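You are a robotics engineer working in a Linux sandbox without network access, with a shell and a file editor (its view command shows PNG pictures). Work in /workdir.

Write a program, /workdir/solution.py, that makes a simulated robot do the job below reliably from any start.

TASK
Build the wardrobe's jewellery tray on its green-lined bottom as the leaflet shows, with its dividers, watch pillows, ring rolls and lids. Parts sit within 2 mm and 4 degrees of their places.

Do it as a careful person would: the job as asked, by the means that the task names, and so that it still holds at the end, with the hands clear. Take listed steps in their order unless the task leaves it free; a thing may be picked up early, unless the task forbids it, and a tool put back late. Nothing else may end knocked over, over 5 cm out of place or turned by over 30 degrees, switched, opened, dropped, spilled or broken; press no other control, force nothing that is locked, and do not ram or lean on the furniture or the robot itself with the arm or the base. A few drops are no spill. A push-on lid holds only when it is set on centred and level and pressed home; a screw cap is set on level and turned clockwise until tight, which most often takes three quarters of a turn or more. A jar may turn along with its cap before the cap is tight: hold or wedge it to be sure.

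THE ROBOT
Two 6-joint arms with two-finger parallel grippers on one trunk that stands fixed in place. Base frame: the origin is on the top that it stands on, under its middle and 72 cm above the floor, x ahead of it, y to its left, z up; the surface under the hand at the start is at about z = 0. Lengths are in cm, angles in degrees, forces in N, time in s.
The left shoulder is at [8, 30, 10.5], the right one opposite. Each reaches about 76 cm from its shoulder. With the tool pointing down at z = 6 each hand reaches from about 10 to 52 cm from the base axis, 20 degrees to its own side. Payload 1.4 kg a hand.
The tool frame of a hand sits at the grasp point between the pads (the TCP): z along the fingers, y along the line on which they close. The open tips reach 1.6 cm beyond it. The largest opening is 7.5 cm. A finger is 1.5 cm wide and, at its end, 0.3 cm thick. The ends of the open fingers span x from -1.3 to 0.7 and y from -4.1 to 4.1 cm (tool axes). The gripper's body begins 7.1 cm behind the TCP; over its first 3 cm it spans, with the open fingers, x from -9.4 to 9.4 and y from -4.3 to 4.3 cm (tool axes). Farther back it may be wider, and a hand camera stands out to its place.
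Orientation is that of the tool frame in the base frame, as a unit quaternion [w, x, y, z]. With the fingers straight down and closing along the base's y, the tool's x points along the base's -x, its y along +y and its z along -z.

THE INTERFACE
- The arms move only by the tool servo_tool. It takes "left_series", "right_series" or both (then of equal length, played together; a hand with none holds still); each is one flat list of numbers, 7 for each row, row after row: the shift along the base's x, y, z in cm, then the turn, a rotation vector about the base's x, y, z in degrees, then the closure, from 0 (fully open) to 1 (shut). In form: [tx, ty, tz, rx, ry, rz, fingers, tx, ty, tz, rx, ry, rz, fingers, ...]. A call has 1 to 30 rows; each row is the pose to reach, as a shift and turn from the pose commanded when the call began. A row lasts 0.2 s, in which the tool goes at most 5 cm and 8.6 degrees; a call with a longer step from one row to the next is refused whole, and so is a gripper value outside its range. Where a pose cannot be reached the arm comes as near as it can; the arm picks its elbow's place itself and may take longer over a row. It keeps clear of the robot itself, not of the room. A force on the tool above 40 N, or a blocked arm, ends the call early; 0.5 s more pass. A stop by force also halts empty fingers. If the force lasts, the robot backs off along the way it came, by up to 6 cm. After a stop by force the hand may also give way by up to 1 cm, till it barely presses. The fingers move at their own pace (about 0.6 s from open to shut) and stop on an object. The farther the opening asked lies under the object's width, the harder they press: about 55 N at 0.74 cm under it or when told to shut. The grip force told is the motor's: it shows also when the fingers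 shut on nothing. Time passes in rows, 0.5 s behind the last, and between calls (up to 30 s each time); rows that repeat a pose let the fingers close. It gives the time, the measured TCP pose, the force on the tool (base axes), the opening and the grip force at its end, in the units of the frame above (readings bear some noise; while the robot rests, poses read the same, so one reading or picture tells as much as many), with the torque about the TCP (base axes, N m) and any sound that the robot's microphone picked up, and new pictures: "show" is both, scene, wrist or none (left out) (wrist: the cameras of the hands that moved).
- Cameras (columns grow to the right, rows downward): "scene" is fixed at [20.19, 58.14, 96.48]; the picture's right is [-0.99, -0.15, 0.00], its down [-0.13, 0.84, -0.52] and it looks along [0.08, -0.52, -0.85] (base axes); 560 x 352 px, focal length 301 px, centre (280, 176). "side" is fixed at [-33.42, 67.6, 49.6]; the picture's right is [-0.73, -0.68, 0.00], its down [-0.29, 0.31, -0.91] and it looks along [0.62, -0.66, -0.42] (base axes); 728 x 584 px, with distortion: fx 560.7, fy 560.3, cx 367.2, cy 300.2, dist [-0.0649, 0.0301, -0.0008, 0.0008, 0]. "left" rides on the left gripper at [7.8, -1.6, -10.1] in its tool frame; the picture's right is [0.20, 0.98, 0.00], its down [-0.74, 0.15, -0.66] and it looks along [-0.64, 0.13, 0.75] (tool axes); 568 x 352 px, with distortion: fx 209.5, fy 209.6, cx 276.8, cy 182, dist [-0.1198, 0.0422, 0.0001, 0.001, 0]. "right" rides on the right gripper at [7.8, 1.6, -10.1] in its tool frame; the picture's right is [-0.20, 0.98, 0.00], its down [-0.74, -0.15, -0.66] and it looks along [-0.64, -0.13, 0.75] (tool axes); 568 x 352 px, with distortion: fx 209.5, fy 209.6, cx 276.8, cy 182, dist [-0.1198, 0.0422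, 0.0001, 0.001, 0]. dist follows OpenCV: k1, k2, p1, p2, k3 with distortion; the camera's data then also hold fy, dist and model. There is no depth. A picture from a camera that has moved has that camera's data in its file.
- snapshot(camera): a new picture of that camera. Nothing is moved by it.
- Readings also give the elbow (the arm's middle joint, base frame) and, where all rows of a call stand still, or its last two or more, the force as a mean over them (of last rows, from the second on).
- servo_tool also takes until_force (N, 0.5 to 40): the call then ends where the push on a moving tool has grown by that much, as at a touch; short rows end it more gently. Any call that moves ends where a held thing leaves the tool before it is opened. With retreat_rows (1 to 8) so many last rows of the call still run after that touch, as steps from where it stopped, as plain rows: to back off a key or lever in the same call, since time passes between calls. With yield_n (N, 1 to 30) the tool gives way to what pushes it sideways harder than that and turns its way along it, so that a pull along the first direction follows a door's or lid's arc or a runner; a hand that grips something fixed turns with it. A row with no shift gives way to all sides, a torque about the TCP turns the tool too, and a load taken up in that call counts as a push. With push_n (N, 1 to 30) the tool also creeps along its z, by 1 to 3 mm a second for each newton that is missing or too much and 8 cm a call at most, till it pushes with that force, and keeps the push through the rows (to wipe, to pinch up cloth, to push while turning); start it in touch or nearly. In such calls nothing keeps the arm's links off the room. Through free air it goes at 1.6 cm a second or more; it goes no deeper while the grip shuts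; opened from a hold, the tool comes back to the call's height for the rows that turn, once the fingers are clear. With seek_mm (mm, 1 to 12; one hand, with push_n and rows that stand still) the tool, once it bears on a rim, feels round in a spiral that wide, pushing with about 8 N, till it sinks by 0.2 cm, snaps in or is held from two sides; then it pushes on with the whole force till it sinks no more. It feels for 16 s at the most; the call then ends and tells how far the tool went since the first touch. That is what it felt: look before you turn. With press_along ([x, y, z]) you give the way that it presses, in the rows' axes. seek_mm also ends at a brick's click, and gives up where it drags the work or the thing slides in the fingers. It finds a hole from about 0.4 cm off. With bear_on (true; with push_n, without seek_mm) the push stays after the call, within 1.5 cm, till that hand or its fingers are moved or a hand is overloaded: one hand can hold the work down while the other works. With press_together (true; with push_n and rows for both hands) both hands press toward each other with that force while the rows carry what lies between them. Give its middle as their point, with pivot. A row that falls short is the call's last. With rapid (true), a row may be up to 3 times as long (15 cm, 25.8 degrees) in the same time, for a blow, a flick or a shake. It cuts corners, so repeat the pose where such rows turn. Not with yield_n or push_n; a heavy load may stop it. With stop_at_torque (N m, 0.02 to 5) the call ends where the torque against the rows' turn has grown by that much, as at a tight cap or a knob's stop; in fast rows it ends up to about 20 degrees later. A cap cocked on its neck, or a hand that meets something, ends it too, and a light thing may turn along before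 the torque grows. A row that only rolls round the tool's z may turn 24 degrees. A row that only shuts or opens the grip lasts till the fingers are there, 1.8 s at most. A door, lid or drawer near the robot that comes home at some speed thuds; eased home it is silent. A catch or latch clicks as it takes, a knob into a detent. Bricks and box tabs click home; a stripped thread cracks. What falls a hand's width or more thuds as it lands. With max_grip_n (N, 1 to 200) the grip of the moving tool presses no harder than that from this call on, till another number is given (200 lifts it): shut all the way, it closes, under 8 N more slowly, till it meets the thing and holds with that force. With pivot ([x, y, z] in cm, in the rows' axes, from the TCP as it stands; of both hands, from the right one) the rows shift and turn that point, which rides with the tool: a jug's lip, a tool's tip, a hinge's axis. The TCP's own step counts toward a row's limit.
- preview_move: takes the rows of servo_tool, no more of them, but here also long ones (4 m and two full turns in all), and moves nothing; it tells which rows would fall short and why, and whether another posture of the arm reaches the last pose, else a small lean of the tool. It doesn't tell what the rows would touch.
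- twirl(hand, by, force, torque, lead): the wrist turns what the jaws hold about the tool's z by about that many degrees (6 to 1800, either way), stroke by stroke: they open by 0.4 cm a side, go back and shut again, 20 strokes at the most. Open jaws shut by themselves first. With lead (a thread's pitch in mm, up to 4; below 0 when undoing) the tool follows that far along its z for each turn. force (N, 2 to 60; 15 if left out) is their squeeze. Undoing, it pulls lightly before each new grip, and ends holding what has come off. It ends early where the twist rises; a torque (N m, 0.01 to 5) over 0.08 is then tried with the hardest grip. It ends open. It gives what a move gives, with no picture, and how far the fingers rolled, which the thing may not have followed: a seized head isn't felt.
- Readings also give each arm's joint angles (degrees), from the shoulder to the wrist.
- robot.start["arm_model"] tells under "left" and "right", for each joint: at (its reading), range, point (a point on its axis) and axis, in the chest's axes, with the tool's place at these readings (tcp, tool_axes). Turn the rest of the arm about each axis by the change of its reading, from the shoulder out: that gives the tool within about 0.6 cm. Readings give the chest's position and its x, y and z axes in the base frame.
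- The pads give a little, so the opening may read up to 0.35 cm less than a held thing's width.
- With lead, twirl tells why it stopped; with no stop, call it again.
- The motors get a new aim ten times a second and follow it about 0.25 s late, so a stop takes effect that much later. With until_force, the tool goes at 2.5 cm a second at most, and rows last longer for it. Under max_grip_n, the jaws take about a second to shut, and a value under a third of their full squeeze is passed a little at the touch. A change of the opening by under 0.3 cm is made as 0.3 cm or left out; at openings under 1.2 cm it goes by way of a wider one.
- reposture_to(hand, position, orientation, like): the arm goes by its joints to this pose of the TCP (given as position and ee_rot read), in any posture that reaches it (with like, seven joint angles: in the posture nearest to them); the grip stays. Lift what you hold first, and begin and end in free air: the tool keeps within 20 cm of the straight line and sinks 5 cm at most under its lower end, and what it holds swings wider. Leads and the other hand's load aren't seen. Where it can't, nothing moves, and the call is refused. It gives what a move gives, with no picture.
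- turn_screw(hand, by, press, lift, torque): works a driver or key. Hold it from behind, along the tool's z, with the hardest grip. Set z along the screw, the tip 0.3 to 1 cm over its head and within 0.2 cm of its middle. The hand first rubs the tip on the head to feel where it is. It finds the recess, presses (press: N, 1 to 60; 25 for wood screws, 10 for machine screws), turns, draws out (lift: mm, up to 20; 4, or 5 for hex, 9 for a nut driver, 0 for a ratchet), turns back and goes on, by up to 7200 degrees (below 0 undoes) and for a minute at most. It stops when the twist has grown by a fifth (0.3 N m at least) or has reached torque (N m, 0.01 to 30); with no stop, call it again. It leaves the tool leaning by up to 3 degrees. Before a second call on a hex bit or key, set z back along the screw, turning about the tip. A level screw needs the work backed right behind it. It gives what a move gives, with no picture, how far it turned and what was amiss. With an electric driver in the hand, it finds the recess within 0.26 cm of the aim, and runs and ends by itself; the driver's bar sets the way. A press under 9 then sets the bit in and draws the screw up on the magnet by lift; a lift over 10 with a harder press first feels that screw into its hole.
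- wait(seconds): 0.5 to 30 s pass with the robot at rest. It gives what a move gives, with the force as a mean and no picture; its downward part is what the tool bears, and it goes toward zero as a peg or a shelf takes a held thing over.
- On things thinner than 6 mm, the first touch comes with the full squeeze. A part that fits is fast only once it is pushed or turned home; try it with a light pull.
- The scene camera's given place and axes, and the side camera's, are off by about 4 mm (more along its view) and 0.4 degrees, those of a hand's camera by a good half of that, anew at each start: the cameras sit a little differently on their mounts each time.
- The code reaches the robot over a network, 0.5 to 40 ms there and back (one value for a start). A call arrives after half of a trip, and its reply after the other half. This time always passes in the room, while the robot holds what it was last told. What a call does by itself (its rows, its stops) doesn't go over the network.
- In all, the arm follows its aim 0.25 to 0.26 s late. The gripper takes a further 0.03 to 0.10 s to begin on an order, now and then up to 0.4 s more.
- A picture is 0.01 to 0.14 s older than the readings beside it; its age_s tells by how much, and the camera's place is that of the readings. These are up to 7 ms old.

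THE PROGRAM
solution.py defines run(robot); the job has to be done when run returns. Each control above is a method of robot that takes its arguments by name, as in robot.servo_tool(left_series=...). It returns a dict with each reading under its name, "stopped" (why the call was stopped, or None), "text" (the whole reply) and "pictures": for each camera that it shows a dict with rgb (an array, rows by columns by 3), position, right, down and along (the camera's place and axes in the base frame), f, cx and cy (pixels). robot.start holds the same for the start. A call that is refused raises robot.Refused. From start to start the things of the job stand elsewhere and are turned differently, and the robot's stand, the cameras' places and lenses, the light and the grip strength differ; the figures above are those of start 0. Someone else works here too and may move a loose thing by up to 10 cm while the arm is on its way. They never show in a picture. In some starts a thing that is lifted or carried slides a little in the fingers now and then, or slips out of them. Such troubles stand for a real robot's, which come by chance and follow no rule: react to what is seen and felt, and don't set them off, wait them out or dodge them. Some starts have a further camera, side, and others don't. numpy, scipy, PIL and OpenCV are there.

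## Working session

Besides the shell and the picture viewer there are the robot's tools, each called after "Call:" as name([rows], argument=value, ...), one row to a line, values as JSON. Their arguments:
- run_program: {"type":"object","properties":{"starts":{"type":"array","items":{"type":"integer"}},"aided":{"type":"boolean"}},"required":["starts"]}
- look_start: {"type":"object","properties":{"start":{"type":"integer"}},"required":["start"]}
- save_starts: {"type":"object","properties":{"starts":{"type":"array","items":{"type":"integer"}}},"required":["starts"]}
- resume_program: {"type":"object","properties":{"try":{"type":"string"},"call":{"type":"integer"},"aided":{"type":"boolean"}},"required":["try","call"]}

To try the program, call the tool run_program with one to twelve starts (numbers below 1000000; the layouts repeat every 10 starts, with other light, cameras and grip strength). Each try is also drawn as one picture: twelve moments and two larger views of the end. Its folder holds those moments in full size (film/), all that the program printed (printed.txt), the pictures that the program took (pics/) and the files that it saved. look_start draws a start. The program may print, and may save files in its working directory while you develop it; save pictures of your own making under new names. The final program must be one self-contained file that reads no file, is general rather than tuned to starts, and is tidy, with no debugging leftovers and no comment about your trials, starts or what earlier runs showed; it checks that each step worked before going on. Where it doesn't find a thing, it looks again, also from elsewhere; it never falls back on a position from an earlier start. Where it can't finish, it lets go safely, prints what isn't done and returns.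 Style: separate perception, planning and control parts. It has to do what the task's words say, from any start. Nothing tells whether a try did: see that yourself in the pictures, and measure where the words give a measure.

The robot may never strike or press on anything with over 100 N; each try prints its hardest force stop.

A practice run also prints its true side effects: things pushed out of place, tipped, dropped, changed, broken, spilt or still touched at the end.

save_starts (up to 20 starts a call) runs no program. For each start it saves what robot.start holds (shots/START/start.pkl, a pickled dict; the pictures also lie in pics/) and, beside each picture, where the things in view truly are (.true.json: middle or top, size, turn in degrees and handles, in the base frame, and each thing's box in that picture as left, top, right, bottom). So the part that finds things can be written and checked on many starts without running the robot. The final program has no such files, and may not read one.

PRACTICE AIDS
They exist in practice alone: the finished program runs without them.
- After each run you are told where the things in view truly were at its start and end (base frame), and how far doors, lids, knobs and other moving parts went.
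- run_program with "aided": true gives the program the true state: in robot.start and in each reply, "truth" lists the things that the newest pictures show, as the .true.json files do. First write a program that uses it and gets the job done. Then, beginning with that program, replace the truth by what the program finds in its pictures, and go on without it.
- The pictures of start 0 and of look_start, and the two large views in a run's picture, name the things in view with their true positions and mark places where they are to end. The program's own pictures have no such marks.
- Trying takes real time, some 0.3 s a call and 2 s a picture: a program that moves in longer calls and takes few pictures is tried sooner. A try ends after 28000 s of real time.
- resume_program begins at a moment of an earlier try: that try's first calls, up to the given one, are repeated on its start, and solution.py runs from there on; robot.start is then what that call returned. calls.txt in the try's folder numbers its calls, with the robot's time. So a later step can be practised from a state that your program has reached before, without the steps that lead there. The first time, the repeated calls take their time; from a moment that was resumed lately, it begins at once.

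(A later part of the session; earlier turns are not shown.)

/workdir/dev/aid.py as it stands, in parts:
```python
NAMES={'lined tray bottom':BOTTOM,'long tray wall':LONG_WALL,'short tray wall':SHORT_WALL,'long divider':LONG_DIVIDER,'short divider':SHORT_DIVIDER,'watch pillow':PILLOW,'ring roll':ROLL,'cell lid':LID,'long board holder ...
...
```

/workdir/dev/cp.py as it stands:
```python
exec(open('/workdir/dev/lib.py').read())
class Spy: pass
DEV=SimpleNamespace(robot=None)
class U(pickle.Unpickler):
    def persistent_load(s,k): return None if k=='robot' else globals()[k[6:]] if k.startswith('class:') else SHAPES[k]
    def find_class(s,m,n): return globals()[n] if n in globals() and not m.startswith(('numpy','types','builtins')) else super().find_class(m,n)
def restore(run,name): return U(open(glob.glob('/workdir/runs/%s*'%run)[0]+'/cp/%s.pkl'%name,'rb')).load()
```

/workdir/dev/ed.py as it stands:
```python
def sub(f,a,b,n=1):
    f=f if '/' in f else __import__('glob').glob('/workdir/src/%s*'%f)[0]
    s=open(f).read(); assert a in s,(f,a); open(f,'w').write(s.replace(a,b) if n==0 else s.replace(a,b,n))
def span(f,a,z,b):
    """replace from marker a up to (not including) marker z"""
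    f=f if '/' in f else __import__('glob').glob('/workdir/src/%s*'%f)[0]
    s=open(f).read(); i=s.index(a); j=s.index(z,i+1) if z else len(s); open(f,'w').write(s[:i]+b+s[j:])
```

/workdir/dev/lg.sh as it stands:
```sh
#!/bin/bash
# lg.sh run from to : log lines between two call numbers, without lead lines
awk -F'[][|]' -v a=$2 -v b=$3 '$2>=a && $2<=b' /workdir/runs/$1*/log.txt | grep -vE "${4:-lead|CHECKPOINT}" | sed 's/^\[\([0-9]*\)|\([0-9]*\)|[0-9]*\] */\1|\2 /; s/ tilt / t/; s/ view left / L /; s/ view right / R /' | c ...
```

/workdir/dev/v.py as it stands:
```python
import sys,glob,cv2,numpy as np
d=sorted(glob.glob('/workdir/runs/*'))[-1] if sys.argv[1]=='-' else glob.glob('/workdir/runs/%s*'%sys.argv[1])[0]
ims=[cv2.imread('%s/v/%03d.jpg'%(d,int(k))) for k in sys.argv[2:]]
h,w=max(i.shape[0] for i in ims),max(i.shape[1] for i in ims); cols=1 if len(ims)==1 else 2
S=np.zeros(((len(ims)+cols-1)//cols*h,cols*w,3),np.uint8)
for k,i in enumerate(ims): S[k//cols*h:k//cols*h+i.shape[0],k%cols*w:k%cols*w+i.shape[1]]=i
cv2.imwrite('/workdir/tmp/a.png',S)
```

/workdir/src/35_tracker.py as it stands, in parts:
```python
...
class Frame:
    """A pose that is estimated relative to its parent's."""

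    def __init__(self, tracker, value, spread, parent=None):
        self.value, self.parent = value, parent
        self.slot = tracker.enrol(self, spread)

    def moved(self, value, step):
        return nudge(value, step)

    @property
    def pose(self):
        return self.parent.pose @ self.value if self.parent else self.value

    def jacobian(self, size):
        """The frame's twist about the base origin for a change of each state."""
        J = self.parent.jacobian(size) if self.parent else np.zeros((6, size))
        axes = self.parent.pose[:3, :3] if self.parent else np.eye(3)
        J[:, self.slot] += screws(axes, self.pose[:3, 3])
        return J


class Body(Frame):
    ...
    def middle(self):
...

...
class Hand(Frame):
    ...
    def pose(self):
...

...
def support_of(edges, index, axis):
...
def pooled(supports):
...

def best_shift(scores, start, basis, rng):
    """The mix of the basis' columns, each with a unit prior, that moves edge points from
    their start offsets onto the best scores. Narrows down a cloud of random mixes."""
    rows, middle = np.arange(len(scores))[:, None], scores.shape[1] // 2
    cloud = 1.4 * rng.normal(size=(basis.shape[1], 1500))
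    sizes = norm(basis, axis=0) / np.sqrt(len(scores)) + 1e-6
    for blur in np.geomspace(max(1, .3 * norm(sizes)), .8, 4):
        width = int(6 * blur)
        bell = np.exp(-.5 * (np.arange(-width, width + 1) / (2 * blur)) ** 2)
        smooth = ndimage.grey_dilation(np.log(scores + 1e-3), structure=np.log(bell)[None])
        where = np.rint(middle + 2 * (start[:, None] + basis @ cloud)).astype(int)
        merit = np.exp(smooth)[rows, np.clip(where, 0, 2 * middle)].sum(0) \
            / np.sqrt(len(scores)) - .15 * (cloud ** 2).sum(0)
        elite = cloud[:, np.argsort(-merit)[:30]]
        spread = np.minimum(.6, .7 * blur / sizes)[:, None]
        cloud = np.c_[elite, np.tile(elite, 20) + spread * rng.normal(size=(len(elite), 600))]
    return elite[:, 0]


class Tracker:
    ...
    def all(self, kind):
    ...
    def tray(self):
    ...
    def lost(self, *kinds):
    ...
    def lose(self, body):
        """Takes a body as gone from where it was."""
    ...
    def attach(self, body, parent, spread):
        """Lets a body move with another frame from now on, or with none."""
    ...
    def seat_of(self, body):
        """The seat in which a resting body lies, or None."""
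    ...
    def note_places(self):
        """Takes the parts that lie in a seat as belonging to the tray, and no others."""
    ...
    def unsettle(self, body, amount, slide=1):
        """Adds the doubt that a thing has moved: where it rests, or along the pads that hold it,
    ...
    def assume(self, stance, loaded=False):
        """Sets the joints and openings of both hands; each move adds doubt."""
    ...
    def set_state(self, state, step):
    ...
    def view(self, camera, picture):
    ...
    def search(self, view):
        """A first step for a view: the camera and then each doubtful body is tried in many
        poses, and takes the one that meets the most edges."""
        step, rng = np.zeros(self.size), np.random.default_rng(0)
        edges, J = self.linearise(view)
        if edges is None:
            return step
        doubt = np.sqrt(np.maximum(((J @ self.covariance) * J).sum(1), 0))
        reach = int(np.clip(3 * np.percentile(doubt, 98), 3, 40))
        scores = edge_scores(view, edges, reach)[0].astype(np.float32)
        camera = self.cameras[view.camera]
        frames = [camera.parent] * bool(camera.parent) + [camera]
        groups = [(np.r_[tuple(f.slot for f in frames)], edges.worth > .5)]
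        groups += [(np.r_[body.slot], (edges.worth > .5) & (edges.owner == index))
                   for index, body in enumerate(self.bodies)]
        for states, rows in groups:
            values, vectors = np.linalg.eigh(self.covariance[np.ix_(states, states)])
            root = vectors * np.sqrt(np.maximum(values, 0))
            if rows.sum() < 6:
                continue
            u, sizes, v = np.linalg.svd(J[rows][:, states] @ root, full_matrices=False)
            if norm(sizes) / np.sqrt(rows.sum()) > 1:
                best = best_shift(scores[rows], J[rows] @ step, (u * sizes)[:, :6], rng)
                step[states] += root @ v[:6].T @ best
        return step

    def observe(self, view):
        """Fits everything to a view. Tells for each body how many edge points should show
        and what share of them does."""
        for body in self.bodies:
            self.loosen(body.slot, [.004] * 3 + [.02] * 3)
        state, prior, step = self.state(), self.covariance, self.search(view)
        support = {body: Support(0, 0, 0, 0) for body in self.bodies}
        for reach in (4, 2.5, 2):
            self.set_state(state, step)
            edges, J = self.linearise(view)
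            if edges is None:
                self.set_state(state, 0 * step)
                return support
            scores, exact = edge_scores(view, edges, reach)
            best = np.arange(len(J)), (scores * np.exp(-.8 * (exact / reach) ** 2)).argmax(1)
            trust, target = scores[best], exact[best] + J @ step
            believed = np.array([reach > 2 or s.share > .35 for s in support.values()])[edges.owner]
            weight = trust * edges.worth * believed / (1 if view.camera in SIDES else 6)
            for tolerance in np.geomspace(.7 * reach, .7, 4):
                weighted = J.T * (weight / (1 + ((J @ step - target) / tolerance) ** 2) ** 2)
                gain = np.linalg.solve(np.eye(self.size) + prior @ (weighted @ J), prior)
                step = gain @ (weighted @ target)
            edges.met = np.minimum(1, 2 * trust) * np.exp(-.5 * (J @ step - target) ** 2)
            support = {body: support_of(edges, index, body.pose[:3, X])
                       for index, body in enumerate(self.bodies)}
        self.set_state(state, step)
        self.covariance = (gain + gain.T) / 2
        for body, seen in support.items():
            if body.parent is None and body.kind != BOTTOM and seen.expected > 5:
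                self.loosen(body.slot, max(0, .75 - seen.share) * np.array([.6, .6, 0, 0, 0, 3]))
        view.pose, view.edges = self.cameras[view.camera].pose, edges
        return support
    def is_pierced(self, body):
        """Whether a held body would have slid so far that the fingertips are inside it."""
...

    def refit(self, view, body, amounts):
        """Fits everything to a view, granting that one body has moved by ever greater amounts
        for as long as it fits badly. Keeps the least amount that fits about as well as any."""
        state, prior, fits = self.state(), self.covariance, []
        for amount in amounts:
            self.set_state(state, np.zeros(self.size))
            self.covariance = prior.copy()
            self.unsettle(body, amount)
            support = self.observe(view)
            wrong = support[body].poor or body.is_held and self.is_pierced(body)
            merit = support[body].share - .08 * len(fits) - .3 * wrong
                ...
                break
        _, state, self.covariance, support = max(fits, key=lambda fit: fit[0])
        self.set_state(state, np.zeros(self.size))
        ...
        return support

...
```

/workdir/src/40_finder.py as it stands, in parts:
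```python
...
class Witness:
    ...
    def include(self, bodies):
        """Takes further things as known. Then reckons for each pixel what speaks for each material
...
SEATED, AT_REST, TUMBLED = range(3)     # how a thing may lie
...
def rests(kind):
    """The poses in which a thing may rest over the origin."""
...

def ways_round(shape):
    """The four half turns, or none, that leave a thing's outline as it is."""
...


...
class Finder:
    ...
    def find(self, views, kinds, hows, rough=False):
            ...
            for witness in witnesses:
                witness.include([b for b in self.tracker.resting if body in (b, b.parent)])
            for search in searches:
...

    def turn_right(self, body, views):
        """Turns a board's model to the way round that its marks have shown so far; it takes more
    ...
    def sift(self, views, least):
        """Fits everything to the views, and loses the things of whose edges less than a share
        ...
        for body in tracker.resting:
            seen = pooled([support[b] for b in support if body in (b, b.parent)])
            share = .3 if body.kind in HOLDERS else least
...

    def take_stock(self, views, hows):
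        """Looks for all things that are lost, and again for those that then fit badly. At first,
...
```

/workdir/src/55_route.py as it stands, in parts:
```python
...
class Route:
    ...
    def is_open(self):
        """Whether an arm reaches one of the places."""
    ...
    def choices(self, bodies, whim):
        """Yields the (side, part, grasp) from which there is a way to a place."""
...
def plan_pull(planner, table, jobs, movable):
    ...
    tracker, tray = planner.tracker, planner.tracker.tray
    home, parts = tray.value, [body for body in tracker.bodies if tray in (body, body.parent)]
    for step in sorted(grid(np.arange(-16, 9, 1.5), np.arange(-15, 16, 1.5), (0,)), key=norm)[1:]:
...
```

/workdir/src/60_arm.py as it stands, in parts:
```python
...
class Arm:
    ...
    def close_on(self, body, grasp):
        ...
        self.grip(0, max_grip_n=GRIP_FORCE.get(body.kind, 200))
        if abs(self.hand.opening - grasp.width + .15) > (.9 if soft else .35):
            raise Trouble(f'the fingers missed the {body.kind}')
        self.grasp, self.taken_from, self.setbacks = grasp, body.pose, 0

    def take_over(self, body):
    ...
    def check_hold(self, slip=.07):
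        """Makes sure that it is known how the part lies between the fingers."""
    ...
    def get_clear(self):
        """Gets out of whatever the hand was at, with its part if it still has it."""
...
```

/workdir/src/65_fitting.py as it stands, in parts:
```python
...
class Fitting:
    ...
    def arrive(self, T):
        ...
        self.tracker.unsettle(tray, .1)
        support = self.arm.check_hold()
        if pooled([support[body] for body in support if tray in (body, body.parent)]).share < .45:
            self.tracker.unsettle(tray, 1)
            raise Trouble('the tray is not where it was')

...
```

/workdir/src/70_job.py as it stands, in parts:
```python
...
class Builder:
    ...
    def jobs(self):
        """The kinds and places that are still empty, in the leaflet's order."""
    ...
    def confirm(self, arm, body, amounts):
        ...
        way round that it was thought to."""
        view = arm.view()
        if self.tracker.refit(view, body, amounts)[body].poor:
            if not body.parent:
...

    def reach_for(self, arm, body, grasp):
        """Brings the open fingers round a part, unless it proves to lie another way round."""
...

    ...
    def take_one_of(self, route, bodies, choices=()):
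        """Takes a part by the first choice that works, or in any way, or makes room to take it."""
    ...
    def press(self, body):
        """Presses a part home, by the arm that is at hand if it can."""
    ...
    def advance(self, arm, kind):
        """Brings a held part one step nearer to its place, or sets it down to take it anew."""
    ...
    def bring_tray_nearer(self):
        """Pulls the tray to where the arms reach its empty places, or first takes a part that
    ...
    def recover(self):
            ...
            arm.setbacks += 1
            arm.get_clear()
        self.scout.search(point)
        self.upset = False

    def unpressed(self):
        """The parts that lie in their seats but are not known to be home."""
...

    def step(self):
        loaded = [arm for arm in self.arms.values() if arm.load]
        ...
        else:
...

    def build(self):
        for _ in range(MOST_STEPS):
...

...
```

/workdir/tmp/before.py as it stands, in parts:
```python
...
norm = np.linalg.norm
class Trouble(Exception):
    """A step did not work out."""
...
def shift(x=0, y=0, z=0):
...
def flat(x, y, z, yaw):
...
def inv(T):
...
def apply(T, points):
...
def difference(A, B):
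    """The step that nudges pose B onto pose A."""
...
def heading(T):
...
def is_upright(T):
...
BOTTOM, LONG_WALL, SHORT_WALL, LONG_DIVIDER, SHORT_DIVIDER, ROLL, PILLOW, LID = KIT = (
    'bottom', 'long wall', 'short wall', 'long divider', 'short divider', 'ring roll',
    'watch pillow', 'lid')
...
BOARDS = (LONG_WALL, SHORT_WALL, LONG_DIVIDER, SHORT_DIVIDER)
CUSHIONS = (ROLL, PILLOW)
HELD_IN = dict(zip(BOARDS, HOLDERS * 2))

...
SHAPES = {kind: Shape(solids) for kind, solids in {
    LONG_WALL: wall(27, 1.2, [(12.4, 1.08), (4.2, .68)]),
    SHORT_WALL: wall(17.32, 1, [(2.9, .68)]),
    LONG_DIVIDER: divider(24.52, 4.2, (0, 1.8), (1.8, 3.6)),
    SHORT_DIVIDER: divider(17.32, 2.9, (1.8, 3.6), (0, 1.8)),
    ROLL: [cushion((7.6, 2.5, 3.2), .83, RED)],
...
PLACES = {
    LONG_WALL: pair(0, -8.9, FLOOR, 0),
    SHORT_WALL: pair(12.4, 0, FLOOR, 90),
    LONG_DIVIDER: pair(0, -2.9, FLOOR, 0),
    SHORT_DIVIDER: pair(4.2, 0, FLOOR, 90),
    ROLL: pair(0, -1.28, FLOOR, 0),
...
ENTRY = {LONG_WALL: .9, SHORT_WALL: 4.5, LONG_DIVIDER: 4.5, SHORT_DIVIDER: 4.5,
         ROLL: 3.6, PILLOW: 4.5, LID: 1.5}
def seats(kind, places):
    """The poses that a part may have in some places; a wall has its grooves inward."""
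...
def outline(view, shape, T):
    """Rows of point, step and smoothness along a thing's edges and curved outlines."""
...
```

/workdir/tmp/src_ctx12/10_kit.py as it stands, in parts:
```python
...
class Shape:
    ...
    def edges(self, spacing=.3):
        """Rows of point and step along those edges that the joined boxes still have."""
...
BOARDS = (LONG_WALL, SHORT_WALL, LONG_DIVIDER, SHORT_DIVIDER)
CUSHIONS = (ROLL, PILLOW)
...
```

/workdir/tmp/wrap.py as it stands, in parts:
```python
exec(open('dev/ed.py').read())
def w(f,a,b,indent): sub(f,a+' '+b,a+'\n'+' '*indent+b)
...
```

View /workdir/tmp/a.png

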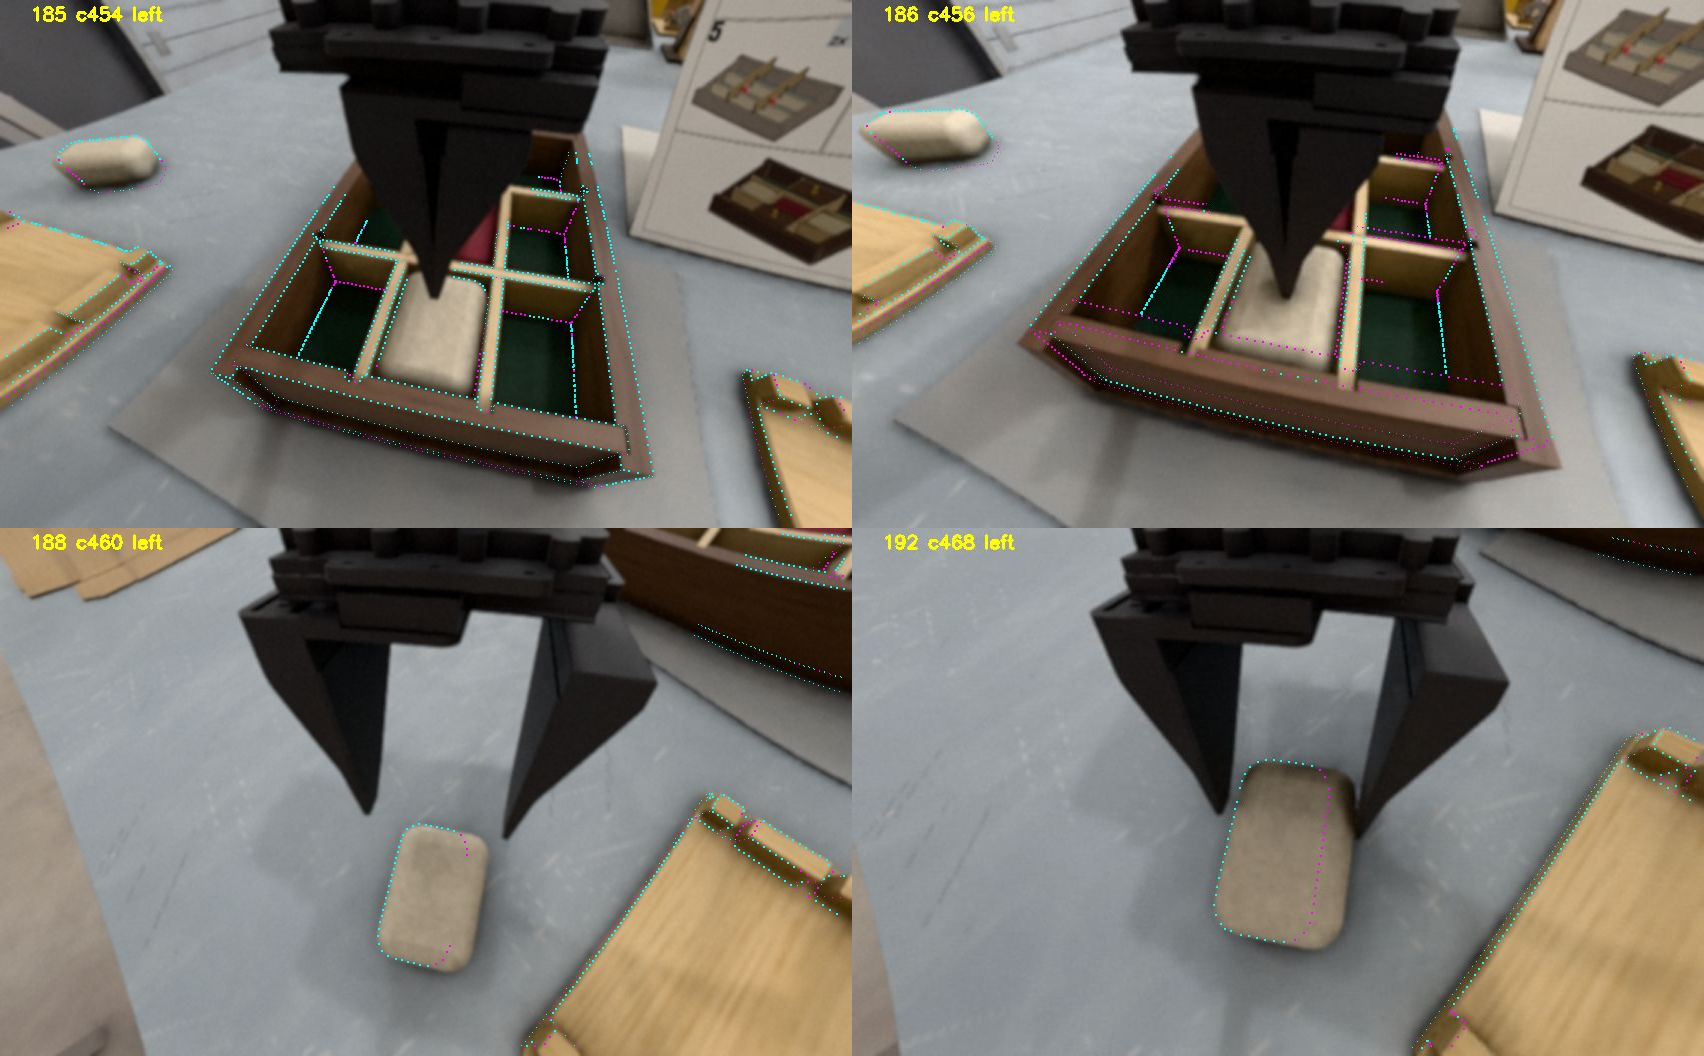

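```bash
cd /workdir; python - <<'EOF'
exec(open('dev/ed.py').read())
# the tray is judged and sought together with the parts in it
sub('35','''    @property
    def is_held(self):
        return isinstance(self.parent, Hand)
''','''    @property
    def is_held(self):
        return isinstance(self.parent, Hand)

    @property
    def length_axis(self):
        """The direction of its length, or of the tray's if it is part of that."""
        return (self.parent if isinstance(self.parent, Body) else self).pose[:3, X]

    def includes(self, other):
        return self in (other, other.parent)
''')
sub('35','''def best_shift(''','''def joint_support(support, body):
    """The support of a body together with the parts that are in it."""
    return pooled([seen for part, seen in support.items() if body.includes(part)])


def best_shift(''')
sub('35','''        groups += [(np.r_[body.slot], (edges.worth > .5) & (edges.owner == index))
                   for index, body in enumerate(self.bodies)]
''','''        for body in self.bodies:
            own = np.array([body.includes(part) for part in self.bodies])[edges.owner]
            groups.append((np.r_[body.slot], (edges.worth > .5) & own))
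''')
sub('35',"support_of(edges, index, body.pose[:3, X])","support_of(edges, index, body.length_axis)")
span('35','    def refit(self','        _, state, self.covariance, support = max(','''    def refit(self, view, body, amounts, guesses=()):
        """Fits everything to a view, granting that one body has moved by ever greater amounts,
        and then that it lies in some other poses, for as long as it fits badly. Keeps the first
        fit that is about as good as any."""
        state, prior, fits = self.state(), self.covariance, []
        for value, amount in [(body.value, amount) for amount in amounts] \\
                + [(guess, amounts[-1]) for guess in guesses]:
            self.set_state(state, np.zeros(self.size))
            self.covariance, body.value = prior.copy(), value
            self.unsettle(body, amount)
            support = self.observe(view)
            seen = joint_support(support, body)
            wrong = seen.poor or body.is_held and self.is_pierced(body)
            merit = seen.share - .08 * len(fits) - .3 * wrong
            fits.append((merit, self.state(), self.covariance, support))
            if seen.good and not wrong:
                break
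''')
sub('40',"seen = pooled([support[b] for b in support if body in (b, b.parent)])","seen = joint_support(support, body)")
sub('40',"witness.include([b for b in self.tracker.resting if body in (b, b.parent)])","witness.include(filter(body.includes, self.tracker.resting))")
sub('65','''        support = self.arm.check_hold()
        if pooled([support[body] for body in support if tray in (body, body.parent)]).share < .45:
''','''        if joint_support(self.arm.check_hold(), tray).share < .45:
''')
sub('55',"[body for body in tracker.bodies if tray in (body, body.parent)]","list(filter(tray.includes, tracker.bodies))")
# a cushion may lie the other way than it was thought to
sub('40','''def ways_round(shape):''','''def other_rests(body):
    """The poses in which a loose cushion might rest instead, with much the same outline."""
    return [flat(*body.middle[:2], 0, heading(body.pose)) @ rest for rest in rests(body.kind)
            if body.kind in CUSHIONS and not body.parent
            and is_upright(rest) != is_upright(body.pose)]


def ways_round(shape):''')
span('70','        view = arm.view()\n        if self.tracker.refit(view, body, amounts)','    def reach_for','''        view, upright = arm.view(), is_upright(body.pose)
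        if joint_support(self.tracker.refit(view, body, amounts, other_rests(body)), body).poor:
            if not body.parent:
                self.tracker.lose(body)
            raise Trouble(f'the {body.kind} is not where it was')
        if body.kind in BOARDS and body.parent is not self.tracker.tray:
            return not self.finder.turn_right(body, [view])
        return body.kind not in CUSHIONS or is_upright(body.pose) == upright

''')
sub('60','''> (.9 if soft else .35):
''','''> (.9 if soft else .35):
            if not body.parent:
                self.tracker.lose(body)
''')
EOF
grep -n "def seat_of" -A12 src/10_kit.py; grep -n "def note_places" -A8 src/35_tracker.py; cat dev/lib.py
```

```text
207:def seat_of(kind, T):
208-    """The seat in which a part lies, going by its pose in the tray's frame, or None. A board
209-    may still stand high in it."""
210-    corners, slack = SHAPES[kind].corners(), .7 if kind in CUSHIONS else .35
211-    for seat in seats(kind, PLACES[kind]):
212-        errors = apply(T, corners) - apply(seat, corners)
213-        errors[:, Z] -= errors[:, Z].clip(-.3, .8 * ENTRY[kind] * (kind in BOARDS))
214-        if norm(errors, axis=1).max() < slack:
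215-            return seat
216-    return None
217-
218-
219-def rise(kind, T, seat):
256:    def note_places(self):
257-        """Takes the parts that lie in a seat as belonging to the tray, and no others."""
258-        for body in self.resting:
259-            if self.tray.known and body.kind in PLACES:
260-                body.place = self.seat_of(body)
261-                self.attach(body, None if body.place is None else self.tray, np.zeros(6))
262-
263-    def unsettle(self, body, amount, slide=1):
264-        """Adds the doubt that a thing has moved: where it rests, or along the pads that hold it,
import sys,pickle,time,glob; sys.path[:0]=['/workdir','/workdir/dev']
from tools import *
for f in sorted(glob.glob('/workdir/src/[0-9]*.py')): exec(compile(open(f).read(),f,'exec'))
np.set_printoptions(linewidth=200,precision=2,suppress=True)
exec(open('/workdir/dev/aid.py').read())
```

```bash
cd /workdir; python - <<'EOF'
exec(open('dev/ed.py').read())
sub('10',"CUSHIONS = (ROLL, PILLOW)\n","IN_GROOVES = (SHORT_WALL, LONG_DIVIDER, SHORT_DIVIDER)\nCUSHIONS = (ROLL, PILLOW)\n")
span('10','def seat_of(kind, T):','        if norm(errors','''def seat_of(kind, T):
    """The seat in which a part lies, going by its pose in the tray's frame, or None. A board
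    may still stand high in it, and where its ends are does not show if they are in grooves."""
    corners, slack = SHAPES[kind].corners(), .7 if kind in CUSHIONS else .35
    for seat in seats(kind, PLACES[kind]):
        errors = apply(inv(seat) @ T, corners) - corners
        errors[:, X] -= errors[:, X].clip(-1, 1) * (kind in IN_GROOVES)
        errors[:, Z] -= errors[:, Z].clip(-.3, .8 * ENTRY[kind] * (kind in BOARDS))
''')
sub('35','''                self.attach(body, None if body.place is None else self.tray, np.zeros(6))
''','''                self.attach(body, None if body.place is None else self.tray, np.zeros(6))
                if body.place is not None and body.kind in IN_GROOVES:
                    along = (inv(body.place) @ body.value)[X, 3]
                    body.value = body.value @ shift(np.clip(along, -.15, .15) - along)
''')
sub('70','''            arm.get_clear()
        self.scout.search(point)
''','''            arm.get_clear()
        self.tracker.unsettle(self.tracker.tray, .3)
        self.scout.search(point)
''')
span('70','    def step(self):','    def build(self)','''    def strays(self):
        """The loose parts that lie in or on the tray."""
        tray = self.tracker.tray
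        return [body for body in self.tracker.resting if body.kind in PLACES and not body.parent
                and (np.abs(apply(inv(tray.pose), body.middle)) < tray.shape.size / 2)[:2].all()]

    def step(self):
        loaded = [arm for arm in self.arms.values() if arm.load]
        if self.unpressed() and not loaded:
            return self.press(self.unpressed()[0])
        kind, tray, strays = self.jobs()[0][0], self.tracker.tray, self.strays()
        loose = [body for body in self.tracker.all(kind) if body.place is None]
        if not tray.known or not (loaded or loose):
            self.focus = self.tracker.lost(kind)[0] if tray.known else tray
            raise Trouble(f'a {self.focus.kind} is missing')
        route, whim = self.route(kind), 2 * self.setbacks
        if loaded:
            self.advance(loaded[0], kind)
        elif route.is_open():
            first = [body for body in loose if body in strays]
            self.take_one_of(route, loose, itertools.chain(route.choices(first, whim),
                                                           route.choices(loose, whim)))
        elif strays:
            self.take_one_of(self.route(strays[0].kind), strays[:1])
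        else:
            self.bring_tray_nearer()

''')
EOF
cat > dev/t72.py <<'EOF'
# replay single views of a run from a checkpoint is not possible (stances are not kept), so replay the searches
exec(open('/workdir/dev/cp.py').read())
for name in sys.argv[2:]:
    f,raws,truth=restore(sys.argv[1],name); tr=f.tracker; now=tr.stance(); views=[]
    for camera,picture,stance in raws:
        tr.assume(stance); views.append(tr.view(camera,picture))
    tr.assume(now); t0=time.time(); tr.unsettle(tr.tray,.3)
    f.sift(views,.5); print(name,'lost',[b.kind for b in tr.lost(*KIT,*HOLDERS)])
    if tr.lost(*KIT,*HOLDERS): f.take_stock(views,[AT_REST,TUMBLED])
    tr.note_places(); print('  tray',tr.tray.middle,[t['centre'] for t in truth if NAMES.get(t['name'])==BOTTOM])
    for b in tr.stock:
        if b.kind in PLACES: print('  ',b.kind,b.known,'seat error' if b.place is not None else 'LOOSE',difference(b.value,b.place)[:3] if b.place is not None else (b.middle,is_upright(b.pose)))
EOF
python dev/t72.py 038_start144 search0482_5 search0558_5 search0204_5
```

```text
search0482_5 lost []
  tray [39.5  24.33  1.3 ] [[39.8, 24.2, 1.2]]
   long wall True seat error [ 0.06 -0.04  0.01]
   long wall True seat error [ 0.05  0.01 -0.01]
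   short wall True seat error [-0.03 -0.   -0.02]
   short wall True seat error [ 0.04  0.03 -0.01]
   long divider True seat error [0.04 0.02 0.  ]
   long divider True seat error [0.01 0.06 0.  ]
   short divider True seat error [ 0.07 -0.02  0.01]
   short divider True seat error [0.05 0.   0.  ]
   ring roll True seat error [-0.01  0.03  0.06]
   ring roll True seat error [ 0. -0.  0.]
   watch pillow True seat error [-0.01  0.   -0.01]
   watch pillow True LOOSE (array([38.13, 65.08,  1.69]), np.False_)
   lid True LOOSE (array([ 42.75, -10.  ,   1.39]), np.True_)
   lid True LOOSE (array([13.95,  1.36,  1.43]), np.True_)
search0558_5 lost []
  tray [39.6  24.29  1.34] [[39.8, 24.2, 1.2]]
   long wall True seat error [ 0.01 -0.03  0.01]
   long wall True seat error [ 0.   -0.02 -0.03]
   short wall True seat error [ 0.04 -0.15 -0.03]
   short wall True seat error [-0.    0.01 -0.02]
   long divider True seat error [0.03 0.02 0.01]
   long divider True seat error [-0.03  0.04  0.02]
   short divider True seat error [ 0.02 -0.05 -0.02]
   short divider True seat error [ 0.02  0.   -0.  ]
   ring roll True seat error [-0.01  0.07  0.05]
   ring roll True seat error [ 0.03 -0.02 -0.  ]
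   watch pillow True seat error [-0.09  0.05 -0.01]
   watch pillow True LOOSE (array([38.29, 65.07,  1.57]), np.False_)
   lid True LOOSE (array([ 42.79, -10.04,   1.4 ]), np.True_)
   lid True LOOSE (array([14.  ,  1.34,  1.37]), np.True_)
search0204_5 lost ['long divider']
  tray [39.53 24.34  1.25] [[39.8, 24.2, 1.2]]
   long wall True seat error [-0.01 -0.03  0.01]
   long wall True seat error [ 0.03 -0.   -0.  ]
   short wall True seat error [ 0.03  0.   -0.01]
   short wall True seat error [0.03 0.01 0.03]
   long divider True LOOSE (array([26.94, 56.12,  2.76]), np.True_)
   long divider True LOOSE (array([22.52, 55.24,  2.84]), np.True_)
   short divider True LOOSE (array([ 29.55, -11.2 ,   2.72]), np.True_)
   short divider True LOOSE (array([29.9 , -6.72,  2.72]), np.True_)
   ring roll True LOOSE (array([ 28.34, -19.55,   1.62]), np.True_)
   ring roll True LOOSE (array([ 31.43, -27.4 ,   1.62]), np.True_)
   watch pillow True LOOSE (array([14.95, 19.73,  1.88]), np.True_)
   watch pillow True LOOSE (array([37.49, 64.48,  1.9 ]), np.False_)
   lid True LOOSE (array([ 42.78, -10.05,   1.38]), np.True_)
   lid True LOOSE (array([13.94,  1.4 ,  1.35]), np.True_)
```

```bash
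cd /workdir; dev/lg.sh 038_start148 478 530 'evidence' 200
```

```text
480|189 R lli  110/0.91,43/0.94 moved 0.07 0.2 T(0.1 0.5 -0.1 t0) |
481|189 lead 15  dq -0.07 -0.22 0.11 -0.46 -0.23 -0.04 q -20 24 93 48 118 60 F 1 0 1 w 3.58
482|190 R lli  102/0.92,21/0.96 moved 0.02 0.1 T(0.1 0.5 -0.1 t0) | sho0.6
483|190 lead 11  dq 0.12 -0.04 0.34 -0.38 -0.21 -0.09 q -22 26 95 43 117 58 F 0 0 0 w 3.58
484|191 R lli  78/0.88,19/0.94 moved 0.01 0.0 T(0.1 0.6 -0.1 t0) | sho0.6
485|191 gripped 1.14
486|191 lead 10  dq -0.10 1.12 0.63 -0.15 -0.06 0.06 q -22 24 84 58 117 59 F 0 -1 -2 w 1.14
487|192 R lli H 73/0.92,33/0.87 moved 0.10 0.5 T(0.2 0.4 -0.1 t2) |
487|192 CHECKPOINT 1403s
489|193 R lli H 58/0.88,32/0.91 moved 0.03 0.4 T(0.1 0.4 0.0 t1) | rro0.5 bbo0.6
490|193 lead 11  dq 0.05 0.52 0.52 0.07 0.41 -0.00 q -73 49 44 57 98 11 F -1 -3 -3 w 1.14
491|194 R lli H 62/0.77,31/0.74 moved 0.03 0.0 T(0.0 0.4 0.0 t2) | rro0.6
492|194 lead 9  dq -0.02 0.07 -0.20 0.36 0.11 0.07 q -73 49 43 58 98 11 F -1 -5 -3 w 1.14
493|195 R lli H 61/0.83,32/0.84 moved 0.00 0.1 T(0.0 0.4 -0.0 t1) | rro0.5 bbo0.1
495|195 lead 56 T dq 0.05 -0.73 -0.89 0.29 -0.45 0.20 q -74 47 50 51 97 10 F 1 3 4 w 1.13
496|196 R lli H 68/0.42,19/0.44 65/0.41,19/0.41 66/0.42,19/0.43 moved 0.04 0.1 T(-0.1 0.3 0.1 t2) | ldi0.4 rro0.5
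496|196 lower 0 0.58 AGAIN
497|196 lead 12  dq -0.05 -0.52 0.53 -0.32 -0.28 -0.01 q -73 49 43 58 98 11 F -3 -12 -4 w 1.13
498|197 R lli H 63/0.50,31/0.49 63/0.51,31/0.50 58/0.62,36/0.47 moved 0.02 0.1 T(-0.0 0.4 0.1 t1) | ldi0.5 rro0.5
499|197 lead 9  dq 0.01 0.30 -0.46 0.06 0.13 -0.09 q -73 49 42 58 98 10 F -1 0 -1 w 1.15
500|198 R lli H 62/0.50,31/0.46 61/0.49,31/0.47 61/0.49,31/0.47 moved 0.00 0.0 T(-0.1 0.4 0.1 t0) | ldi0.6 rro0.6
502|198 lead 56 T dq 0.17 -0.70 -0.80 0.07 -0.50 0.39 q -74 47 50 51 97 11 F 3 5 5 w 1.15
503|199 R lli H 66/0.38,22/0.40 64/0.38,19/0.42 62/0.48,19/0.56 moved 0.01 0.1 T(-0.1 0.4 0.0 t2) | rro0.5
503|199 lower 1 0.61 AGAIN
504|199 lead 12  dq -0.09 0.02 -0.02 -0.10 -0.05 0.05 q -73 49 41 58 98 11 F 1 4 0 w 1.15
505|200 R lli H 60/0.44,31/0.40 64/0.47,34/0.45 55/0.63,37/0.47 moved 0.71 13.6 T(0.0 0.0 -0.3 t0) | ldi0.5 rro0.4
505|200 TROUBLE the right arm does not reach
505|200 CHECKPOINT 1516s
505|200 RECOVER
508|200 lead 2  dq 0.00 0.44 -0.85 0.71 0.21 0.19 q -73 50 41 59 98 11 F 1 4 0 w 1.15
521|205 sift 5
521|205 FOUND lli(18,-51,22.4) bbo(27,22,1.2) lho(29,57,1.2) sho(26,-5,1.1) lle(62,-9,11.8)
521|205 CHECKPOINT 1564s
521|205 STAND 11.05 0.43 0.00 87.06
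524|206 R lli H 87/0.44,40/0.46 86/0.46,40/0.46 81/0.44,38/0.43 moved 0.04 0.5 T(-0.0 -0.1 -0.1 t13) |
525|206 lead 14  dq 0.16 -0.11 -0.31 0.21 0.18 0.00 q -81 6 116 41 94 6 F 0 0 0 w 1.15
526|207 R lli H 86/0.44,40/0.43 81/0.45,38/0.41 81/0.44,38/0.40 moved 0.02 0.4 T(0.1 -0.2 -0.0 t14) | sho0.6
527|207 lead 9 T dq 0.09 -1.25 -1.15 1.41 0.15 -0.02 q -81 6 117 40 94 6 F 0 -2 6 w 1.15
529|207 lead 6  dq 0.01 0.75 0.36 -0.38 0.16 0.05 q -80 4 115 45 94 7 F 0 0 -1 w 3.55
530|208 R lli  102/0.64,54/0.68 104/0.88,54/0.85 moved 0.48 7.4 T(0.0 0.3 -0.0 t0) |
530|208 CHECKPOINT 1590s
```

```bash
cd /workdir; python dev/v.py 038_start148 195 196 198 200
```

```text
(no output)
```

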